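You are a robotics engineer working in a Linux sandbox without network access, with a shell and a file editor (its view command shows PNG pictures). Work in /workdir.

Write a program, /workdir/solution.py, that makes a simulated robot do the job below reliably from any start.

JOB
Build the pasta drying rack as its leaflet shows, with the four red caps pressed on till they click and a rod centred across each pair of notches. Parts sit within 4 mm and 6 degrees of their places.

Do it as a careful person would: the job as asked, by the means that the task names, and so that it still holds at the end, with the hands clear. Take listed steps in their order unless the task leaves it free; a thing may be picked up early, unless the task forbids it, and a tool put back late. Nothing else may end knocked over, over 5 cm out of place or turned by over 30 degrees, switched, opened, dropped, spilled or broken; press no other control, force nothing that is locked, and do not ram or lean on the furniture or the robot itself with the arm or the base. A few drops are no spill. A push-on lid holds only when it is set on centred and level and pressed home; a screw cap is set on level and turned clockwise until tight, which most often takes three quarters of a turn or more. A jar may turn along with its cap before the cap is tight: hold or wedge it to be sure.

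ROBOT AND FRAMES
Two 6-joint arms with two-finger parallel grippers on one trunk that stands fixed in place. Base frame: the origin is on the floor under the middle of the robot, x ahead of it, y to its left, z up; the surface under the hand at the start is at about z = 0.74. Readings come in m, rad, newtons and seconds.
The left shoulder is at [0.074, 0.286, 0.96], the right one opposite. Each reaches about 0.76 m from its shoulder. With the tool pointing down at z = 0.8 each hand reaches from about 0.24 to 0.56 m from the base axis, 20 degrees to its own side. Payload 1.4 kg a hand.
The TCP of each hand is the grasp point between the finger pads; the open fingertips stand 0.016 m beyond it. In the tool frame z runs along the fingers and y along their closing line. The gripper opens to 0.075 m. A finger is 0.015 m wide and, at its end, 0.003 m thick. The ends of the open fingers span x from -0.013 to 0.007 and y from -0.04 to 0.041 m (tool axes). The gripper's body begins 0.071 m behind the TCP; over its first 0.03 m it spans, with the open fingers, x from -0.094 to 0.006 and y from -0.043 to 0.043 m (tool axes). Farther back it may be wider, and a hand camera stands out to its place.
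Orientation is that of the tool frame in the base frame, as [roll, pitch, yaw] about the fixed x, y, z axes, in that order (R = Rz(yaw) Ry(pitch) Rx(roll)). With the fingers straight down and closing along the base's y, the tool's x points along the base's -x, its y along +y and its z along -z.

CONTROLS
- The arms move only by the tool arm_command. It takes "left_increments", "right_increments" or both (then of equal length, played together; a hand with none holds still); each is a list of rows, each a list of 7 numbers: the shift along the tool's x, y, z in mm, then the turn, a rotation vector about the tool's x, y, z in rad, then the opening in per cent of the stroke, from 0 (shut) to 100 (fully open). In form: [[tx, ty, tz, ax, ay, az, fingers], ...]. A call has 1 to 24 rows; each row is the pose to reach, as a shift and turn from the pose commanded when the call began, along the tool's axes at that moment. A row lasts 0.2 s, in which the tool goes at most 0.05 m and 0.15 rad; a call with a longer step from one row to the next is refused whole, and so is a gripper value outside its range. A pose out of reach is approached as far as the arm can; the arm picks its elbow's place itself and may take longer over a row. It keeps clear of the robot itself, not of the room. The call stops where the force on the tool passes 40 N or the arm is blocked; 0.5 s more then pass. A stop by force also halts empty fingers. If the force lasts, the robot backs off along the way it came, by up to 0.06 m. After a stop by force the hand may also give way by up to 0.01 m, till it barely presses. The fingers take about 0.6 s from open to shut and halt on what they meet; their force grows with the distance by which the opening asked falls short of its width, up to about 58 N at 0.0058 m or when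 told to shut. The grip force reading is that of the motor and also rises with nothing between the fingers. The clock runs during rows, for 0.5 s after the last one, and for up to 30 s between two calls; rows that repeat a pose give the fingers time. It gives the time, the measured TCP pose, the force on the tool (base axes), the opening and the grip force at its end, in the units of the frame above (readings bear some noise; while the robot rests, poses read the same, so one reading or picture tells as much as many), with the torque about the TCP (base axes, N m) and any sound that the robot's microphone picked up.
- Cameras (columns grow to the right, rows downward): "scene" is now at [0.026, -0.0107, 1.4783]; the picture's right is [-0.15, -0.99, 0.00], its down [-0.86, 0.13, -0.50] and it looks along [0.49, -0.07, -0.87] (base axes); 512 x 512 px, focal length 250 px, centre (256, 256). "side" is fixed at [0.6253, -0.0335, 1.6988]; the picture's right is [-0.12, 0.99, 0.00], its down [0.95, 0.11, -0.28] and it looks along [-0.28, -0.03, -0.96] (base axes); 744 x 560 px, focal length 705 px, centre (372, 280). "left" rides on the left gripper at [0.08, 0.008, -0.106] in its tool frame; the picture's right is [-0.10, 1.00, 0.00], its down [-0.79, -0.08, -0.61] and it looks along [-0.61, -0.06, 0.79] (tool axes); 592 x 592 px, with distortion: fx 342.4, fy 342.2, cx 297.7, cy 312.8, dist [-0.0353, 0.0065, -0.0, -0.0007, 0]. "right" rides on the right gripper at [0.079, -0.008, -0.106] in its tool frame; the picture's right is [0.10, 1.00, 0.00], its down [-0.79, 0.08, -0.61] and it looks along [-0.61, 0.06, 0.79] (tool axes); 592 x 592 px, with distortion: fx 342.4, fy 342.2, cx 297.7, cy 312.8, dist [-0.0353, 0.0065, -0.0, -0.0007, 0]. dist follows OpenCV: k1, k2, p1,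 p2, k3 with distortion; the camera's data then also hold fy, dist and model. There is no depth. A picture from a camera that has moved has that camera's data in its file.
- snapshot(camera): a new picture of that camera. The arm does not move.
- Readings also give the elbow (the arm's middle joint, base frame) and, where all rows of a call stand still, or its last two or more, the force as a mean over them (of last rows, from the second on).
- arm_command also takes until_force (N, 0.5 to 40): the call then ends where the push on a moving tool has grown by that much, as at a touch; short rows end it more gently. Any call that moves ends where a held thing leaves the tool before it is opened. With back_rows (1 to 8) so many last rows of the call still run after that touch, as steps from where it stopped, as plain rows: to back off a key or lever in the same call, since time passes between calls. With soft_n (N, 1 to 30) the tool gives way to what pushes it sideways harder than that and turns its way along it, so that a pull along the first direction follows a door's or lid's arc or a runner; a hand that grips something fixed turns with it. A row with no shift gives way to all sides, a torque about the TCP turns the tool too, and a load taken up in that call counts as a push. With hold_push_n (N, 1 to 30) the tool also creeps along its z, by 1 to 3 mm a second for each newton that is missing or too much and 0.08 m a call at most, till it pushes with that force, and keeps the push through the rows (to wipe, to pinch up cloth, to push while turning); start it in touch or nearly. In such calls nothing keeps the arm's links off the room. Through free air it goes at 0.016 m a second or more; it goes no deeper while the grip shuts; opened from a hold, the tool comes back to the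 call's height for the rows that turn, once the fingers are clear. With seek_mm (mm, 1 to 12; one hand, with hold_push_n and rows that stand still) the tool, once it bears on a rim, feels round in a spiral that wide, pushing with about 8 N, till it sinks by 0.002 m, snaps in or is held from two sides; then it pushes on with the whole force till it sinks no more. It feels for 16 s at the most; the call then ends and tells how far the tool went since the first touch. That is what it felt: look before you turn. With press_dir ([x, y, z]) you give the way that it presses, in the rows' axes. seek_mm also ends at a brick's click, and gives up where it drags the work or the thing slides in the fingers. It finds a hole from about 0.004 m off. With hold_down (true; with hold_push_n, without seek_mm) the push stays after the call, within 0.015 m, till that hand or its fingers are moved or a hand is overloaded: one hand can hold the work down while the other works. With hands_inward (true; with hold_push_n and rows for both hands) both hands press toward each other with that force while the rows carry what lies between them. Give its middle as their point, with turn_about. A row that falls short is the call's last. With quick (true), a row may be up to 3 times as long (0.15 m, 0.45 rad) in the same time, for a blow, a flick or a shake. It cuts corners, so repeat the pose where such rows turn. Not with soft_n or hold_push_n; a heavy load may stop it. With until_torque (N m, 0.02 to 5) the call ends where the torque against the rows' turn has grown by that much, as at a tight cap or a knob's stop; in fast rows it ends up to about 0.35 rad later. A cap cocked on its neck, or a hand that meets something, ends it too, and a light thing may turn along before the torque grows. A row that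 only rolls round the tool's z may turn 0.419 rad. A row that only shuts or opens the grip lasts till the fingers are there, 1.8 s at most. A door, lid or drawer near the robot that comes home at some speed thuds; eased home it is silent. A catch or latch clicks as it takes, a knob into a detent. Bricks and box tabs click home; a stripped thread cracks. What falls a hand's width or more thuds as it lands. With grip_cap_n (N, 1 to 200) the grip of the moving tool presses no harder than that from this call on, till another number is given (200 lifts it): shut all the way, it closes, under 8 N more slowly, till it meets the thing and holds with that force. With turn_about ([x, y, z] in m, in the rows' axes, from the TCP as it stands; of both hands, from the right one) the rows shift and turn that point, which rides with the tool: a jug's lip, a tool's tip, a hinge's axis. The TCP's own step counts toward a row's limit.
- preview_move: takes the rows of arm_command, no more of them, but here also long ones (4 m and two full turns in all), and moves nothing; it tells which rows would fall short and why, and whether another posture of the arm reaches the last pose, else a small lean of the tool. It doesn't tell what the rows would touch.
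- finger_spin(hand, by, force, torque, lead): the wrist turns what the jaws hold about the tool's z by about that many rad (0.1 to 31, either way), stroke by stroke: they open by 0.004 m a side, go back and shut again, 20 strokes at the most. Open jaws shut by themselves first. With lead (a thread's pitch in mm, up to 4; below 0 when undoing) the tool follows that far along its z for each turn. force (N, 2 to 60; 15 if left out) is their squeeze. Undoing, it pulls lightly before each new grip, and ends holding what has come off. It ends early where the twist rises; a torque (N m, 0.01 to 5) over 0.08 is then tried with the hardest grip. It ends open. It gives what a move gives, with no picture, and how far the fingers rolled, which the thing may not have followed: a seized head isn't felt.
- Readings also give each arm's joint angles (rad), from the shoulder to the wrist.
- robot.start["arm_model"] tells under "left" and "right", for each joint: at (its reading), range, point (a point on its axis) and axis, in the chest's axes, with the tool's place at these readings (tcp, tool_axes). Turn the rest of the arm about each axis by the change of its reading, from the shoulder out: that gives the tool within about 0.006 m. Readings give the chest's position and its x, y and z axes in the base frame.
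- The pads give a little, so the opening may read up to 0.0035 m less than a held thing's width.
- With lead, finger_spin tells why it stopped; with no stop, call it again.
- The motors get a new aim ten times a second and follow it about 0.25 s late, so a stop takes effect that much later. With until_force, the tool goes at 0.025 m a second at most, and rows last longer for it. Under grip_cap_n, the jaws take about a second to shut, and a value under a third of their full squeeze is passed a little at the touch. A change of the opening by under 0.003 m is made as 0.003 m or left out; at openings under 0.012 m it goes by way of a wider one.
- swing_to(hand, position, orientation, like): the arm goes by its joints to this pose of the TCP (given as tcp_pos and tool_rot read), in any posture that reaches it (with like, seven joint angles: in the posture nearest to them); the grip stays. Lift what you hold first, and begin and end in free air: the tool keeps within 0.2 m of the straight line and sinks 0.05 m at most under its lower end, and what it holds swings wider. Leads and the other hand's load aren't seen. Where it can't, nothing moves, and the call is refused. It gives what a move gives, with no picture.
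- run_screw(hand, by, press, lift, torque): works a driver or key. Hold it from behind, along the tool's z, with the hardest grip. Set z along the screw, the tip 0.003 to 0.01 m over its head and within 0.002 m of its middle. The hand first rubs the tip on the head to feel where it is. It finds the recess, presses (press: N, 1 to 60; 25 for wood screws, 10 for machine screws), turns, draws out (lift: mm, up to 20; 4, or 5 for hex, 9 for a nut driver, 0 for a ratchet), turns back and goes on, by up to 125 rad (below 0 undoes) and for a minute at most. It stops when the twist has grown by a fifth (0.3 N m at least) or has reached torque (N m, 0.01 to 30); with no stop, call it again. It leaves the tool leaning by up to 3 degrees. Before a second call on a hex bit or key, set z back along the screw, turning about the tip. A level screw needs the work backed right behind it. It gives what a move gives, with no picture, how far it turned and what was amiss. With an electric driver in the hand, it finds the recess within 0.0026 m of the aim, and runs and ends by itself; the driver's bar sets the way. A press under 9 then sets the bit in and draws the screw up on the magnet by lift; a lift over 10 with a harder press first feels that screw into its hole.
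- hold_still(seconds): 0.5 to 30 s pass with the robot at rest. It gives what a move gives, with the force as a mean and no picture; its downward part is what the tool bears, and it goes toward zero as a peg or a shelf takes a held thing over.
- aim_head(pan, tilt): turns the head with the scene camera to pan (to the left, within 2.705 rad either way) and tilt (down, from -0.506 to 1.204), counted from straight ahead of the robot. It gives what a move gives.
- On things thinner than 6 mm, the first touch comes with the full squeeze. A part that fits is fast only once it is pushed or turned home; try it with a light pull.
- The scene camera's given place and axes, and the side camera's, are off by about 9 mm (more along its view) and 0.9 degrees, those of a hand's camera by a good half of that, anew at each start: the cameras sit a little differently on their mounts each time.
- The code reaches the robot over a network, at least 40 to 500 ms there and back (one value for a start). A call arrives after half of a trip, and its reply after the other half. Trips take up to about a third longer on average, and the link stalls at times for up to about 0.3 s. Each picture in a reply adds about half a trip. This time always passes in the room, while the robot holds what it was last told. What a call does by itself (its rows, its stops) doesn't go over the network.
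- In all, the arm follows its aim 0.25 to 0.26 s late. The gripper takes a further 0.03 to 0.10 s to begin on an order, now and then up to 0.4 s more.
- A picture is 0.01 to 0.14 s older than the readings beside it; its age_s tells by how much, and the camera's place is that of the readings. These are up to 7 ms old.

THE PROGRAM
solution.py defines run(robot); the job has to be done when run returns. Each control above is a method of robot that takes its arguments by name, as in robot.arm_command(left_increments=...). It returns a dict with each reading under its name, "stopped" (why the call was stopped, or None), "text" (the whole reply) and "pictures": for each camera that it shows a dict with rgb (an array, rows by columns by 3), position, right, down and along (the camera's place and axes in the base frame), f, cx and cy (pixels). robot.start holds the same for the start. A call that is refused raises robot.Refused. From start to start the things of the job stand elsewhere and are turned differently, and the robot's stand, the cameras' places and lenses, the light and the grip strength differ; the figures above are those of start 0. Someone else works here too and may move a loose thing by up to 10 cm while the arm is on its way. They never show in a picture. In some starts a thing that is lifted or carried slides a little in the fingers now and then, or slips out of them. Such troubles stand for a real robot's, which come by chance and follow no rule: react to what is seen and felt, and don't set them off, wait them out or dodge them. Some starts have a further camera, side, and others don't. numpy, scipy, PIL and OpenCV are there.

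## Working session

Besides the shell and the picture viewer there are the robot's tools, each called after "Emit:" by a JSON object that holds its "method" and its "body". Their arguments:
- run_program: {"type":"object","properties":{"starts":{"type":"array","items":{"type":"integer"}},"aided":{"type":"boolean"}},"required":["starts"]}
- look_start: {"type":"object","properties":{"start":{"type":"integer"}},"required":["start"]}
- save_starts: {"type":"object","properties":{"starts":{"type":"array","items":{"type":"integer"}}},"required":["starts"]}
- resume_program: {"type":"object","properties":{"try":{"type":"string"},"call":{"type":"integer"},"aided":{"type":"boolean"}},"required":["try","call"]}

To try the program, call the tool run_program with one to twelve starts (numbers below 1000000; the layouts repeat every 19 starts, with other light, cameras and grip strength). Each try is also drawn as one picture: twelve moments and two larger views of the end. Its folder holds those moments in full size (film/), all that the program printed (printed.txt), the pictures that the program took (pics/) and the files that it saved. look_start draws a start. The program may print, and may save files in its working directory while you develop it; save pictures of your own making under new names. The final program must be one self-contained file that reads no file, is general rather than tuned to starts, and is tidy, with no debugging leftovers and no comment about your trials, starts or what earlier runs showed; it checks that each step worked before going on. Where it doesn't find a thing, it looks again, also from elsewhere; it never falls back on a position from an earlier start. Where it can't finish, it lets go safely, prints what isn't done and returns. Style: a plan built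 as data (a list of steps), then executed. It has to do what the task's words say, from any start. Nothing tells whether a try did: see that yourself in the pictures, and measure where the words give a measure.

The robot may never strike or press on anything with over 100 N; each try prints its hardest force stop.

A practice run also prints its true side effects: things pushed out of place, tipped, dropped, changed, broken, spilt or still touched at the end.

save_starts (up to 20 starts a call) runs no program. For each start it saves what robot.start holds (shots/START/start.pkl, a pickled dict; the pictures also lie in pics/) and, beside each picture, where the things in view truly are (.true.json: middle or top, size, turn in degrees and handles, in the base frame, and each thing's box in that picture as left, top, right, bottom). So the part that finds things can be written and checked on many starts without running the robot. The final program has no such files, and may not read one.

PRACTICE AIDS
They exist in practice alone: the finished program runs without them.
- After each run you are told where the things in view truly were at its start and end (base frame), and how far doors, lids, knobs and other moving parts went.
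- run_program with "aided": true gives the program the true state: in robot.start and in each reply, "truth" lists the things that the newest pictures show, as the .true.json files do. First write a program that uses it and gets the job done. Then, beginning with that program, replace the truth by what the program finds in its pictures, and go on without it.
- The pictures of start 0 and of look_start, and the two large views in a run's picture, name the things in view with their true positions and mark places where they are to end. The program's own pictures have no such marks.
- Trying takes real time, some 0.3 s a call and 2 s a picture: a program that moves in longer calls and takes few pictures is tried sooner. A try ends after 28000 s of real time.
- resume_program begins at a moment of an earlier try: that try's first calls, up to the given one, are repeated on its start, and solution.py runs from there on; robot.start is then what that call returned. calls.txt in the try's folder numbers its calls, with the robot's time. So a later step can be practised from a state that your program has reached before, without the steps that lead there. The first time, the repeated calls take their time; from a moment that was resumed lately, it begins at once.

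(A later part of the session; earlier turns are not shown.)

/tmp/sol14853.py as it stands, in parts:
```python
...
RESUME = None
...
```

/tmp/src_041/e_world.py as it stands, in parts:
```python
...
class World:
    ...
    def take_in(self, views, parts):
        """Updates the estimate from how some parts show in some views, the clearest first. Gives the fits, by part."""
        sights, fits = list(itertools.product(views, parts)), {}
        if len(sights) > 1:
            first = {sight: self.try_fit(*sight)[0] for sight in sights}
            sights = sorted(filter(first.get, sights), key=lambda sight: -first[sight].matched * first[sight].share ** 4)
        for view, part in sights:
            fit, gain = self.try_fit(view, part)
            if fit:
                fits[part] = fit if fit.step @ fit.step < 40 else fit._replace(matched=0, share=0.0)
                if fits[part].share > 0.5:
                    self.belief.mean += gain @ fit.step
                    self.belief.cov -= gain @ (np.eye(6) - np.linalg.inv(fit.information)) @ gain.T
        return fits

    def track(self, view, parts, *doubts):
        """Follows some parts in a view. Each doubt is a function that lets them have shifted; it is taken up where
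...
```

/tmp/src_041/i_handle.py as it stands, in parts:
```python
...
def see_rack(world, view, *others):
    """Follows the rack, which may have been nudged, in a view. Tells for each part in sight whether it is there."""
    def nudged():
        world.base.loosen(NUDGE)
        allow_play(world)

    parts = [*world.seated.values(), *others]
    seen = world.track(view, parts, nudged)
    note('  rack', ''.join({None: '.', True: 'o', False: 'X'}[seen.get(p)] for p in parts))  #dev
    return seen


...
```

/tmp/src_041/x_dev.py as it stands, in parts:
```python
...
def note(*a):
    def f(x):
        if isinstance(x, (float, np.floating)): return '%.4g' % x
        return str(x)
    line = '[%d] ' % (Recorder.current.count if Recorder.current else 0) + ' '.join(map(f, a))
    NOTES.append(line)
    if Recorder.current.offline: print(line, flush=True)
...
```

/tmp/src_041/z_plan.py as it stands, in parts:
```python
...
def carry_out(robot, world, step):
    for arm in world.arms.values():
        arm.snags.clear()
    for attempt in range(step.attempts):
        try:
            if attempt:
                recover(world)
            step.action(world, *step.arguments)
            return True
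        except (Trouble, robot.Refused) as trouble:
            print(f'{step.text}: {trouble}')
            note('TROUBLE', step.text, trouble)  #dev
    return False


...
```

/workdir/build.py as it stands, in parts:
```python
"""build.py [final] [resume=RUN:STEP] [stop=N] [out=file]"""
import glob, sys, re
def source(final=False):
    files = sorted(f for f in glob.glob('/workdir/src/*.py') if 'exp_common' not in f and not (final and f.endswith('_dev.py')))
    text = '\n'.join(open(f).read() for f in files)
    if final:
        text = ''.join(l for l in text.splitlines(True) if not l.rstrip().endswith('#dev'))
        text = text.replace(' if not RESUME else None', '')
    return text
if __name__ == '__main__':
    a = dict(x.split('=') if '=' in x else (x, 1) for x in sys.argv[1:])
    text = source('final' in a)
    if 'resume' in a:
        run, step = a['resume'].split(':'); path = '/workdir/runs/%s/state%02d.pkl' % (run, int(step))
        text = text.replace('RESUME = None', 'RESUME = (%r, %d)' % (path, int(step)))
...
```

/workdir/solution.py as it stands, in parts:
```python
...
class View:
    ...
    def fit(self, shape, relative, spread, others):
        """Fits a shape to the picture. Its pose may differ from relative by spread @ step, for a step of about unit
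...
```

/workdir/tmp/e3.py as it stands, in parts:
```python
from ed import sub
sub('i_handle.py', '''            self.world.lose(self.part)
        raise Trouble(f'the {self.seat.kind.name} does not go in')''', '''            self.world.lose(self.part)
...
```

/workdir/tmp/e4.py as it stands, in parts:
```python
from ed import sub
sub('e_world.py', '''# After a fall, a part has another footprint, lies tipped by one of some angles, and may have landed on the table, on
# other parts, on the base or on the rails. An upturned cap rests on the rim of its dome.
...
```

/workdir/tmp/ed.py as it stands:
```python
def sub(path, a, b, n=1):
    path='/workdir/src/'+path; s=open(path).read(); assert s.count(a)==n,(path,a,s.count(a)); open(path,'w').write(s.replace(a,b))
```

```bash
cd /workdir/tmp; python3 - <<'E'
from ed import sub
sub('i_handle.py', """    parts = [*world.seated.values(), *others]
    seen = world.track(view, parts, nudged)
    note('  rack', ''.join({None: '.', True: 'o', False: 'X'}[seen.get(p)] for p in parts))  #dev
    return seen
""", """    parts = [*world.seated.values(), *others]  #dev
    seen = world.track(view, parts, nudged)  #dev
    note('  rack', ''.join({None: '.', True: 'o', False: 'X'}[seen.get(p)] for p in parts))  #dev
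    return seen  #dev
    return world.track(view, [*world.seated.values(), *others], nudged)
""")
sub('e_world.py', """            sights = sorted(filter(first.get, sights), key=lambda sight: -first[sight].matched * first[sight].share ** 4)
""", """            clarity = {sight: fit.matched * fit.share ** 4 for sight, fit in first.items() if fit}
            sights = sorted(clarity, key=clarity.get, reverse=True)
""")
sub('z_plan.py', "except (Trouble, robot.Refused) as trouble:", "except (Trouble, robot.Refused, ValueError, IndexError) as trouble:")
E
cd ..; python3 - <<'E'
s=open('build.py').read()
s=s.replace("        text = text.replace(' if not RESUME else None', '')\n","        text = text.replace(' if not RESUME else None', '')\n        text = re.sub(r'\\n{4,}', '\\n\\n\\n', text)\n")
open('build.py','w').write(s)
E
python3 build.py final; awk 'length>120' solution.py; sed -n 555,1000p solution.py
```

```text
2259 lines
        x, y = flat[..., 0], flat[..., 1]
        k1, k2, p1, p2, k3 = self.dist
        r = np.minimum(x * x + y * y, 3.0)
        gain = 1 + r * (k1 + r * (k2 + r * k3))
        return np.stack([x * gain + 2 * p1 * x * y + p2 * (r + 2 * x * x),
                         y * gain + p1 * (r + 2 * y * y) + 2 * p2 * x * y], -1)

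    def pixels(self, points):
        """Where points, given in the camera's axes, fall in the picture."""
        return self.distort(points[..., :2] / np.maximum(points[..., 2:], 1e-3)) * self.focal + self.centre

    def rays(self, pixels):
        """The directions of pixels, in the camera's axes."""
        flat = seen = (pixels - self.centre) / self.focal
        for _ in range(5):
            flat = flat + seen - self.distort(flat)
        return unit(np.c_[flat, np.ones(len(flat))])

    def inside(self, pixels, border=4):
        return ((pixels >= border) & (pixels < self.size - border - 1)).all(-1)

    def pixel_motions(self, relative, points):
        """The pixels of a thing's points, and how they move with a small motion of the thing in its own axes."""
        pixels = self.pixels(carry(relative, points))
        moved = [self.pixels(carry(relative @ twist(step), points)) for step in np.eye(6) * 1e-5]
        return pixels, (np.stack(moved, -1) - pixels[..., None]) / 1e-5

    def fingertips(self):
        """The pixels of the two open fingers' tips, in a picture whose background is light throughout."""
        light, tips = np.float32(self.maps[BRIGHT]), []
        tool = inverse(self.mount.local)
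        for tip in FINGER_TIPS:
            x, y = self.pixels(carry(tool, tip)).astype(int)
            patch = np.exp(0.7 * light[y - 45:y + 70, x - 70:x + 70])
            dark = patch < (np.percentile(patch, 3) + np.percentile(patch, 50)) / 2
            labels = ndimage.label(dark)[0]
            rows, columns = np.nonzero(labels == np.bincount(labels[dark]).argmax())
            tips.append([x - 70 + columns[rows < rows.min() + 3].mean(), y - 45 + rows.min() - 1.0])
        return np.array(tips)

    def holes(self):
        """The middles of the dark ellipses in brown wood, lit or shaded."""
        red, found, ring = cv2.GaussianBlur(np.float32(self.rgb[..., 0]), (0, 0), 0.7), [], circle(1, n=24)[:, :2]
        for size, darkness in ((31, 0.55), (11, 0.55), (31, 0.35)):
            around = cv2.morphologyEx(red, cv2.MORPH_CLOSE, cv2.getStructuringElement(cv2.MORPH_ELLIPSE, (size, size)))
            labels = ndimage.label(red < darkness * around)[0]
            for number, window in enumerate(ndimage.find_objects(labels), 1):
                rows, columns = np.nonzero(ndimage.binary_fill_holes(labels[window] == number))
                spots = np.c_[columns + window[1].start, rows + window[0].start]
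                if not 8 < len(spots) < 900 or any(np.linalg.norm(spots.mean(0) - hole) < 4 for hole in found):
                    continue
                spread, axes = np.linalg.eigh(np.cov(spots.T) + np.eye(2) / 12)
                radii, middle = 2 * np.sqrt(spread), spots.mean(0)
                wood = middle + ring * (1.15 * radii + 2) @ axes.T
                if (len(spots) > 0.85 * np.pi * radii.prod() and radii[1] < 3.5 * radii[0] and self.inside(wood).all()
                        and np.mean(sample(self.maps[BROWN], wood[None]) > 0.3) > 0.85):
                    normals = unit(ring / radii @ axes.T)
                    rim = middle + ring * radii @ axes.T
                    rim += normals * self.edges(rim, normals)[0][:, None]
                    found.append(cv2.fitEllipse(rim.astype(np.float32))[0])
        return np.array(found).reshape(-1, 2)

    def edges(self, pixels, normals):
        """Along each normal, the offset of the nearest clear change of colour, and its steepness."""
        steps, across = np.arange(-4, 4.1, 0.5), normals[:, ::-1] * [1, -1]
        line = pixels[:, None] + normals[:, None] * steps[:, None]
        lines = np.vstack([line + k * across[:, None] for k in (-1, 0, 1)])
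        profile = sample(self.rgb, lines, cv2.INTER_CUBIC).reshape(3, *line.shape[:2], 3).mean(0)
        steep, steps = np.linalg.norm(profile[:, 2:] - profile[:, :-2], axis=2), steps[2:-2]
        before, here, after = steep[:, :-2], steep[:, 1:-1], steep[:, 2:]
        peaks = here * ((here >= before) & (here > after))
        best = np.arange(len(pixels)), (peaks * np.exp(-steps ** 2 / 8)).argmax(1)
        curve = np.maximum(2 * here[best] - before[best] - after[best], 1e-6)
        return steps[best[1]] + np.clip(0.25 * (after[best] - before[best]) / curve, -0.25, 0.25), peaks[best]

    def contrasts(self, pixels, outline, reach):
        """How much more of the expected colour lies just inside an outline than just outside it, and how well the
        light bears that out: brown wood may be black in the shade, and tan wood tints what is dark beside it."""
        sides = [np.clip(np.rint(pixels + d * outline.normals).astype(int), 0, self.size - 1) for d in (-reach, reach)]
        own, other, light, beside = (np.float32(self.maps[channel, side[..., 1], side[..., 0]])
                                     for channel in (outline.channels, BRIGHT) for side in sides)
        way = np.select([outline.channels == BROWN, outline.channels == TAN], [-1, own * (light > beside)])
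        return np.clip(own - other, -1, 1), way * np.clip(light - beside, -1, 1)

    def outline(self, shape, relative, others):
        """Points on the edges of a shape that should show clearly among other pieces, all in the camera's axes."""
        loops = [(circle(r, z) + [x, y, 0], BRIGHT) for x, y, z, r in shape.holes
                 if (inverse(relative)[2, 3] - z) * (z - shape.middle[2]) > 0]
        loops += [(solid.corners, shape.colour) for solid in shape.solids]
        points, normals, channels = [np.zeros((0, 3))], [np.zeros((0, 2))], []
        for corners, channel in loops:
            corners = corners[carry(relative, corners)[:, 2] > 0.02]
            if len(corners) < 3:
                continue
            seen = carry(relative, corners)
            flat = seen[:, :2] / seen[:, 2:]
            ring = cv2.convexHull(flat.astype(np.float32), returnPoints=False).ravel()
            ring = np.r_[ring, ring[0]]
            lengths = np.linalg.norm(np.diff(flat[ring], axis=0), axis=1) * self.focal[0]
            marks = np.r_[0, np.cumsum(np.minimum(np.minimum(lengths / 2, 4 + lengths / 10), 60))]
            at = np.arange(0.5, marks[-1] - 0.01)
            here, ahead = (np.stack([np.interp(at + d, marks, c) for c in corners[ring].T], 1) for d in (0, 0.01))
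            along = self.pixels(carry(relative, ahead)) - self.pixels(carry(relative, here))
            points.append(here)
            normals.append(unit(along[:, ::-1] * [1, -1]) * (-1 if channel == BRIGHT else 1))
            channels += [channel] * len(at)
        points, normals, channels = np.vstack(points), np.vstack(normals), np.array(channels, int)
        pixels, distance = self.pixels(carry(relative, points)), np.linalg.norm(carry(relative, points), axis=1)
        keep = self.inside(pixels)
        points, normals, channels, pixels, distance = (a[keep] for a in (points, normals, channels, pixels, distance))
        if not keep.any():
            return Outline(points, normals, channels)
        scene = Scene([(shape, relative)] + others)
        within, _ = scene.hit(self.rays(pixels - 2 * normals))
        beyond, depth = scene.hit(self.rays(pixels + 3 * normals))
        free = (scene.colours[beyond] != shape.colour) & (depth > distance - 0.012)
        keep = (within == 0) & np.where(channels == BRIGHT, beyond == 0, free)
        near = (channels < BROWN) & (distance < NEAR) & (depth > distance + 0.02) & (scene.colours[beyond] == OTHER)
        channels[near] += NEAR_TAN
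        return Outline(points[keep], normals[keep], channels[keep])

    def fit(self, shape, relative, spread, others):
        """Fits a shape to the picture. Its pose may differ from relative by spread @ step, for a step of about unit
        size. Gives None where too little of it is in sight."""
        outline = self.outline(shape, relative, others)
        if len(outline.points) < 12:
            return None
        fit = self.refine(shape, relative, spread, others, rough_step([(self, relative, outline)], spread))
        if not fit or fit.share < 0.92:
            stay = self.refine(shape, relative, spread, others, np.zeros(6))
            fit = stay if not fit or stay and stay.share > fit.share else fit
        return fit

    def refine(self, shape, relative, spread, others, step):
        """Draws a shape's outline onto the edges next to it. Blur may swell the outline and the holes a little."""
        for _ in range(2):
            outline = self.outline(shape, relative @ twist(spread @ step), others)
            if len(outline.points) < 12:
                return None
            pixels, motions = self.pixel_motions(relative @ twist(spread @ step), outline.points)
            offsets, steepness = self.edges(pixels, outline.normals)
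            colour, light = self.contrasts(pixels + outline.normals * offsets[:, None], outline, 2)
            clear = (steepness > 2.5) & ((colour > 0.2) | (light > 0.5))
            near = np.linalg.norm(carry(relative, outline.points), axis=1) < NEAR
            clear |= (steepness > 8) & near & (shape.colour != BROWN)
            slope = np.einsum('ni,nij->nj', outline.normals, motions) @ spread
            swell = 0.3 * np.c_[outline.channels == BRIGHT, outline.channels != BRIGHT]
            offsets, slope = offsets + slope @ step, np.c_[slope, swell]
            unknown, noise = np.r_[step, 0, 0], 0.2 * np.sqrt(max(1, clear.sum() / 15))
            for width in (3.0, 2.0, 1.5, 1.2, 1.2):
                weight = clear * np.maximum(1 - ((offsets - slope @ unknown) / width) ** 2, 0) ** 2 / noise ** 2
                normal = slope.T * weight @ slope + np.eye(8)
                unknown = np.linalg.solve(normal, slope.T * weight @ offsets)
            step = unknown[:6]
        matched = clear & (np.abs(offsets - slope @ unknown) < 0.8)
        return Fit(step, np.linalg.inv(np.linalg.inv(normal)[:6, :6]), matched.sum(), matched.mean(), outline)


def rough_step(sights, spread):
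    """The step at which a shape's outline best parts its colour from the surroundings, by a narrowing search. Each
    sight is a view with the shape's pose and outline in it."""
    probes, doubts = [], []
    for view, relative, outline in sights:
        outline = Outline(*(field[::len(field) * len(sights) // 160 + 1] for field in outline))
        pixels, motions = view.pixel_motions(relative, outline.points)
        probes.append((view, outline, pixels, motions @ spread))
        doubts += list(np.linalg.norm(np.einsum('ni,nij->nj', outline.normals, motions @ spread), axis=1))
    best, width, doubt, random = np.zeros((1, 6)), 1.6, np.percentile(doubts, 90), np.random.default_rng(0)
    while width * doubt > 0.7:
        steps = np.vstack([best, best[random.integers(len(best), size=900)] + width * random.normal(size=(900, 6))])
        score, reach = 0.0, np.clip(0.4 * width * doubt, 1.5, 5)
        for view, outline, pixels, motions in probes:
            moved = pixels + np.einsum('nij,hj->hni', motions, steps, optimize=True)
            colour, light = view.contrasts(moved, outline, reach)
            score += np.where(outline.channels == BROWN, colour + 0.6 * light, np.maximum(colour, light)).sum(1)
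        best, width = steps[np.argsort(0.004 * (steps ** 2).sum(1) - score / len(doubts))[:12]], width * 0.55
    return best[0]


# ---------------------------------------------------------------- the parts and where they are

class Trouble(Exception):
    """A step did not work out."""


class Part(Frame):
    """A part of the rack. Its seat is the place in the rack that it has been put in, if any, and its origin the pose
    that it was last picked up from."""

    def __init__(self, belief, kind, local, sigma):
        super().__init__(belief, None, local, sigma)
        self.kind, self.shape, self.seat, self.origin, self.fallen = kind, kind.shape, None, local, False


# How a kind of part lies about: its pose at x = y = yaw = 0, how far that may be off, and its footprint from above
# (the heights to look at, half its length along x and y, and the width of the free border round it), and how much of
# its outline must show for it to be believed.
Kind = namedtuple('Kind', 'name count shape rest sigma heights half border agreement')
BASES = Kind('base', 1, BASE, shift(z=TABLE_Z + BASE_HEIGHT), [0.006, 0.006, 2e-4, 0.001, 0.001, 0.04],
             [TABLE_Z + BASE_HEIGHT], (0.07, 0.128), 0.02, 0.55)
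POSTS = Kind('post', 4, POST, shift(z=TABLE_Z + 0.006 + TENON), [0.004, 0.004, 0.001, 0.015, 0.015, 1e-4],
             TABLE_Z + np.linspace(0.05, 0.16, 5), (0.007, 0.007), 0.014, 0.5)
RODS = Kind('rod', 6, ROD, shift(z=TABLE_Z + 0.018) @ turn(1, np.pi / 2), [5e-4, 0.003, 0.006, 0.025, 0.002, 1e-4],
            [TABLE_Z + 0.018], (0.095, 0.005), 0.012, 0.55)
RAILS = Kind('rail', 2, RAIL, shift(z=TABLE_Z), [0.004, 0.006, 2e-4, 0.001, 0.002, 0.025],
             [TABLE_Z + 0.008], (0.009, 0.122), 0.024, 0.6)
CAPS = Kind('cap', 4, CAP, shift(z=TABLE_Z), [0.004, 0.004, 2e-4, 0.002, 0.002, 1e-4],
            [TABLE_Z + 0.009], (0.008, 0.008), 0.016, 0.86)


def lying(shape, *angles):
    """The poses of a long part that lies tipped by one of some angles, level or with an end up on something."""
    return [turn_about(carry(pose, shape.middle), 1, lean) @ pose
            for pose in map(shape.resting, angles) for lean in (0.0, -0.25, 0.25)]


# After a fall, a part has another footprint, lies tipped by one of some angles, and may have landed on the table, on
# other parts, on the base or on the rails. An upturned cap rests on the rim of its dome.
QUARTER, UPTURNED = np.pi / 2, 2.34
LANDINGS = {'post': ((0.085, 0.008), lying(POST, QUARTER, -QUARTER)),
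            'rod': (RODS.half, lying(ROD, QUARTER)),
            'rail': (RAILS.half, [RAIL.resting(k * QUARTER) for k in range(4)]),
            'cap': (CAPS.half, [CAP.resting(0.0)] + [turn(2, k * QUARTER / 2) @ CAP.resting(angle)
                                                     for angle in (QUARTER, UPTURNED) for k in range(8)])}
LEVELS = TABLE_Z + np.array([0.0, 0.014, BASE_HEIGHT, BASE_HEIGHT + POST_BODY + RAIL_HEIGHT])

CELL = 0.002
GRID = np.stack(np.meshgrid(np.arange(0.1, 0.8, CELL), np.arange(-0.56, 0.56, CELL), indexing='ij'), -1)


def footprint(half, border, yaw):
    """A filter that answers with 1 to a patch of this size with nothing like it in the border round it."""
    reach = int((np.hypot(*half) + border) / CELL) + 1
    spots = np.stack(np.meshgrid(*[np.arange(-reach, reach + 1) * CELL] * 2, indexing='ij'), -1)
    outside = (np.abs(spots @ turn(2, yaw)[:2, :2]) - half).max(-1)
    inner, outer = outside < 0, (outside > border / 3) & (outside < border)
    return (inner / inner.sum() - outer / outer.sum()).astype(np.float32)


def patches(layers, half, border):
    """The poses of patches of a size, the clearest first, in maps of the table that are given by their levels."""
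    best, best_yaw, best_level = np.full((3,) + GRID.shape[:2], -1.0)
    for yaw in np.radians(np.arange(-88, 91, 2)) if half[0] != half[1] else [0.0]:
        for level, layer in layers.items():
            score = cv2.filter2D(layer, -1, footprint(half, border, yaw), borderType=cv2.BORDER_CONSTANT)
            better = score > best
            best[better], best_yaw[better], best_level[better] = score[better], yaw, level
    found = []
    while best.max() > 0.3 and len(found) < 10:
        cell = np.unravel_index(best.argmax(), best.shape)
        found.append(shift(*GRID[cell], best_level[cell]) @ turn(2, best_yaw[cell]))
        offsets = np.abs((GRID - GRID[cell]) @ turn(2, best_yaw[cell])[:2, :2])
        best[(offsets < np.multiply(half, 1.5) + 0.01).all(-1)] = -1
    return found


def cells(view, z):
    """The table's cells at a height, in a camera's axes."""
    return carry(inverse(view.pose), np.dstack([GRID, np.full(GRID.shape[:2], z)]))


class World:
    """The parts found so far, the other things to keep clear of, and the ways to keep track of them."""

    def __init__(self):
        self.belief, self.parts, self.seated, self.arms = Belief(), [], {}, {}
        self.furniture, self.headroom, self.lost, self.searches = [], [], [], 0
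        self.worktop, self.limit = None, np.array([0.0, 0.0, -1.0])
        self.fixtures = [(shape, np.eye(4)) for shape in (TABLE, TRUNK, NECK)]
        self.fixtures += [(PEDESTAL, arm_root(hand)) for hand in SIDE]

    def all(self, kind):
        return [part for part in self.parts if part.kind is kind]

    @property
    def base(self):
        return self.seated['base']

    def lose(self, part):
        """Takes a part off the list till it is found again. What stands on the base goes with it."""
        if part is not self.base:
            part.hand_over(None, np.zeros(6))
        gone = self.seated.values() if part is self.base else [part]
        self.parts = [other for other in self.parts if other not in gone]
        self.lost.append(part)

    def pieces(self, without=()):
        return [(part.shape, part.pose) for part in self.parts if part not in without] + self.furniture + self.fixtures

    def rack(self):
        return Scene([(part.shape, part.pose) for part in self.seated.values()])

    def surroundings(self, view, without=()):
        """All that may hide something in a view, in the camera's axes."""
        pieces = self.pieces(without)
        for arm in self.arms.values():
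            stance, opening = (view.stance, view.opening) if arm.hand == view.stance.hand else (arm.stance, arm.opening)
            own = arm_pieces(arm.hand, stance.true_joints(stance.q), opening, stance.pose)
            pieces += [piece for piece in own if piece[0] is not CAMERA or stance is not view.stance]
        to_camera = inverse(view.pose)
        return [(shape, to_camera @ pose) for shape, pose in pieces]

    def try_fit(self, view, part):
        """Fits a part in a view. Also gives how the unknowns follow the fit."""
        (camera, camera_slope), (pose, slope) = view.linearised(), part.linearised()
        slope = adjoint(inverse(pose)) @ (slope - camera_slope)
        cross = self.belief.cov @ slope.T
        spread = np.linalg.cholesky(slope @ cross + covariance(np.repeat([1e-4, 1e-3], 3)))
        fit = view.fit(part.shape, inverse(camera) @ pose, spread, self.surroundings(view, [part]))
        return fit, np.linalg.solve(spread, cross.T).T

    def take_in(self, views, parts):
        """Updates the estimate from how some parts show in some views, the clearest first. Gives the fits, by part."""
        sights, fits = list(itertools.product(views, parts)), {}
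        if len(sights) > 1:
            first = {sight: self.try_fit(*sight)[0] for sight in sights}
            clarity = {sight: fit.matched * fit.share ** 4 for sight, fit in first.items() if fit}
            sights = sorted(clarity, key=clarity.get, reverse=True)
        for view, part in sights:
            fit, gain = self.try_fit(view, part)
            if fit:
                fits[part] = fit if fit.step @ fit.step < 40 else fit._replace(matched=0, share=0.0)
                if fits[part].share > 0.5:
                    self.belief.mean += gain @ fit.step
                    self.belief.cov -= gain @ (np.eye(6) - np.linalg.inv(fit.information)) @ gain.T
        return fits

    def track(self, view, parts, *doubts):
        """Follows some parts in a view. Each doubt is a function that lets them have shifted; it is taken up where
        that explains the view better. Tells for each part that is in sight whether it is there."""
        before, best = self.belief.save(), None
        for doubt in (None, *doubts):
            self.belief.restore(before)
            if doubt:
                doubt()
            fits = self.take_in([view], parts)
            matched = sum(fit.matched for fit in fits.values())
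            share = matched / max(sum(len(fit.outline.points) for fit in fits.values()), 1)
            if not best or share > best[0] + 0.03 and matched > best[1] + 7:
                best = share, matched, fits, self.belief.save()
            if share > 0.88 and (doubt or len(fits) > 1):
                break
        self.belief.restore(best[3])
        return {part: fit.share > 0.5 for part, fit in best[2].items()}

    # ------------------------------------------------------------ finding the parts

    def take_fingertips(self, view):
        """Corrects a camera's place on its hand by where the fingertips show."""
        seen = view.fingertips()

        def misfit():
            relative = inverse(view.mount.local)
            pixels, motions = view.pixel_motions(relative, FINGER_TIPS)
            slope = np.zeros((4, len(self.belief.mean)))
            slope[:, view.mount.index] = -motions.reshape(4, 6) @ adjoint(view.mount.local)
            return (pixels - seen).ravel() / 0.6, slope / 0.6
        self.belief.observe(misfit)

    @staticmethod
    def base_holes(view):
        """The pixels of the base's four holes in the order of CORNERS, and the base's pose, or None."""
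        pixels, camera = view.holes(), view.pose
        rays = view.rays(pixels) @ camera[:3, :3].T
        spots = (camera[:3, 3] + rays * ((BASES.rest[2, 3] - camera[2, 3]) / rays[:, 2:]))[:, :2] @ [1, 1j]
        model, options = np.array(CORNERS) @ [1, 1j], []
        for first, second in itertools.permutations(range(len(spots)), 2):
            scale = (spots[first] - spots[second]) / (model[0] - model[1])
            order = np.abs(spots[first] + scale * (model - model[0])[:, None] - spots).argmin(1)
            four = spots[order]
            scale = np.vdot(model, four) / np.vdot(model, model)
            error = np.abs(four.mean() + scale * model - four).max()
            if error < 0.018 and 0.7 < abs(scale) < 1.4 and scale.real > 0:
                mix = np.random.default_rng(0).dirichlet(np.ones(4), 100)
                if sample(view.maps[BROWN], (mix @ pixels[order])[None]).mean() > 0.65:
                    pose = shift(four.mean().real, four.mean().imag) @ turn(2, np.angle(scale)) @ BASES.rest
                    options.append((error, pixels[order], pose))
        return min(options, key=lambda option: option[0])[1:] if options else None

    def calibrate(self, sightings):
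        """Finds the base and the arms' errors together, from views with the pixels of the base's holes. Gives for
        each view how many pixels it is off then."""
        points, trust = np.c_[CORNERS, np.zeros(4)], iter([1e3, 1e3, 20, 5, 2, 1, 1, 1e9])

        def misfit():
            errors, slopes, (pose, slope) = [], [], self.base.linearised()
            for view, seen in sightings:
                camera, camera_slope = view.linearised()
                pixels, motions = view.pixel_motions(inverse(camera) @ pose, points)
                errors.append((pixels - seen).ravel())
                slopes.append(motions.reshape(8, 6) @ adjoint(inverse(pose)) @ (slope - camera_slope))
            errors = np.concatenate(errors)
            noise = 0.25 * np.hypot(1, errors / next(trust))
            return errors / noise, np.vstack(slopes) / noise[:, None]
        self.belief.observe(misfit, 7)
        return 0.25 * np.abs(misfit()[0]).reshape(-1, 8).max(1)

    def find_leaflet(self, views):
        """The leaflet's pose, by the long edge that its white foot makes on the table behind the base."""
        lights = (sample(view.maps[BRIGHT], view.pixels(cells(view, TABLE_Z))) for view in views)
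        edge = sum(np.clip(np.roll(light, -2, 0) - np.roll(light, 2, 0), -0.3, 0.3) for light in lights)
        feet = patches({TABLE_Z: edge * (GRID[..., 0] > self.base.pose[0, 3] + 0.1)}, (0.003, 0.215), 0.015)
        if not feet:
            raise Trouble('the leaflet is not seen')
        return feet[0]

    def add_furniture(self, views):
        """Notes the block that the posts stand in, the rods' cradle and the leaflet. Left of the cradle lies another
        kit, whose red parts are not to be taken for caps."""
        feet = np.array([post.pose[:3, 3] for post in self.all(POSTS)])
        row = np.linalg.svd(feet - feet.mean(0))[2][0]
        block = box((-0.108, 0.108), (-0.022, 0.022), (TABLE_Z - POSTS.rest[2, 3], 0), 1.0)
        rods = np.median([rod.pose for rod in self.all(RODS)], 0)
        self.furniture = [(Shape(OTHER, [block]), shift(*feet.mean(0)) @ turn(2, heading(row))),
                          (CRADLE, shift(*rods[:2, 3], TABLE_Z) @ turn(2, heading(rods[:, 2]))),
                          (LEAFLET, self.find_leaflet(views))]
        self.limit = np.r_[rods[:2, 1], -rods[:2, 3] @ rods[:2, 1] - 0.095]

    def may_lie(self, spots, colour):
        """Whether what shows a colour at some spots of the table can be a part of the rack."""
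        return (spots @ self.limit[:2] + self.limit[2] < 0) | (colour != RED)

    def has_room(self, shape, pose):
        """Whether a shape is within the stretch of table where the parts lay, which is free of other things."""
        return (carry(pose, shape.skin)[:, :2] @ self.worktop[:, :2].T + self.worktop[:, 2]).max() < 0.012

    def from_above(self, views, colour, heights):
        """For each cell of the table, how much of a colour the views show there that no known thing accounts for."""
        total, weight = np.zeros((2,) + GRID.shape[:2], np.float32)
        for view in views:
            coarse = np.stack(np.meshgrid(*[np.arange(2, n, 5) for n in view.size]), -1)
            scene = Scene(self.surroundings(view))
            first, depth = scene.hit(view.rays(coarse.reshape(-1, 2)))
            depth = np.where(scene.colours[first] == colour, 0, np.minimum(depth, 9)).astype(np.float32)
            depth = cv2.erode(depth.reshape(coarse.shape[:2]), np.ones((2, 2)))
            for z in heights:
                seen = cells(view, z)
                pixels, distance = view.pixels(seen), np.linalg.norm(seen, axis=-1)
                free = sample(depth, (pixels - 2) / 5, cv2.INTER_NEAREST) > distance - 0.02
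                share = free * view.inside(pixels) / distance ** 2
                total += share * sample(view.maps[colour], pixels)
                weight += share
        return self.may_lie(GRID, colour) * total / (weight + 0.5 * len(heights))

    def candidates(self, views, kind):
        """Poses at which the views show something like an unknown part of this kind, the best first."""
```

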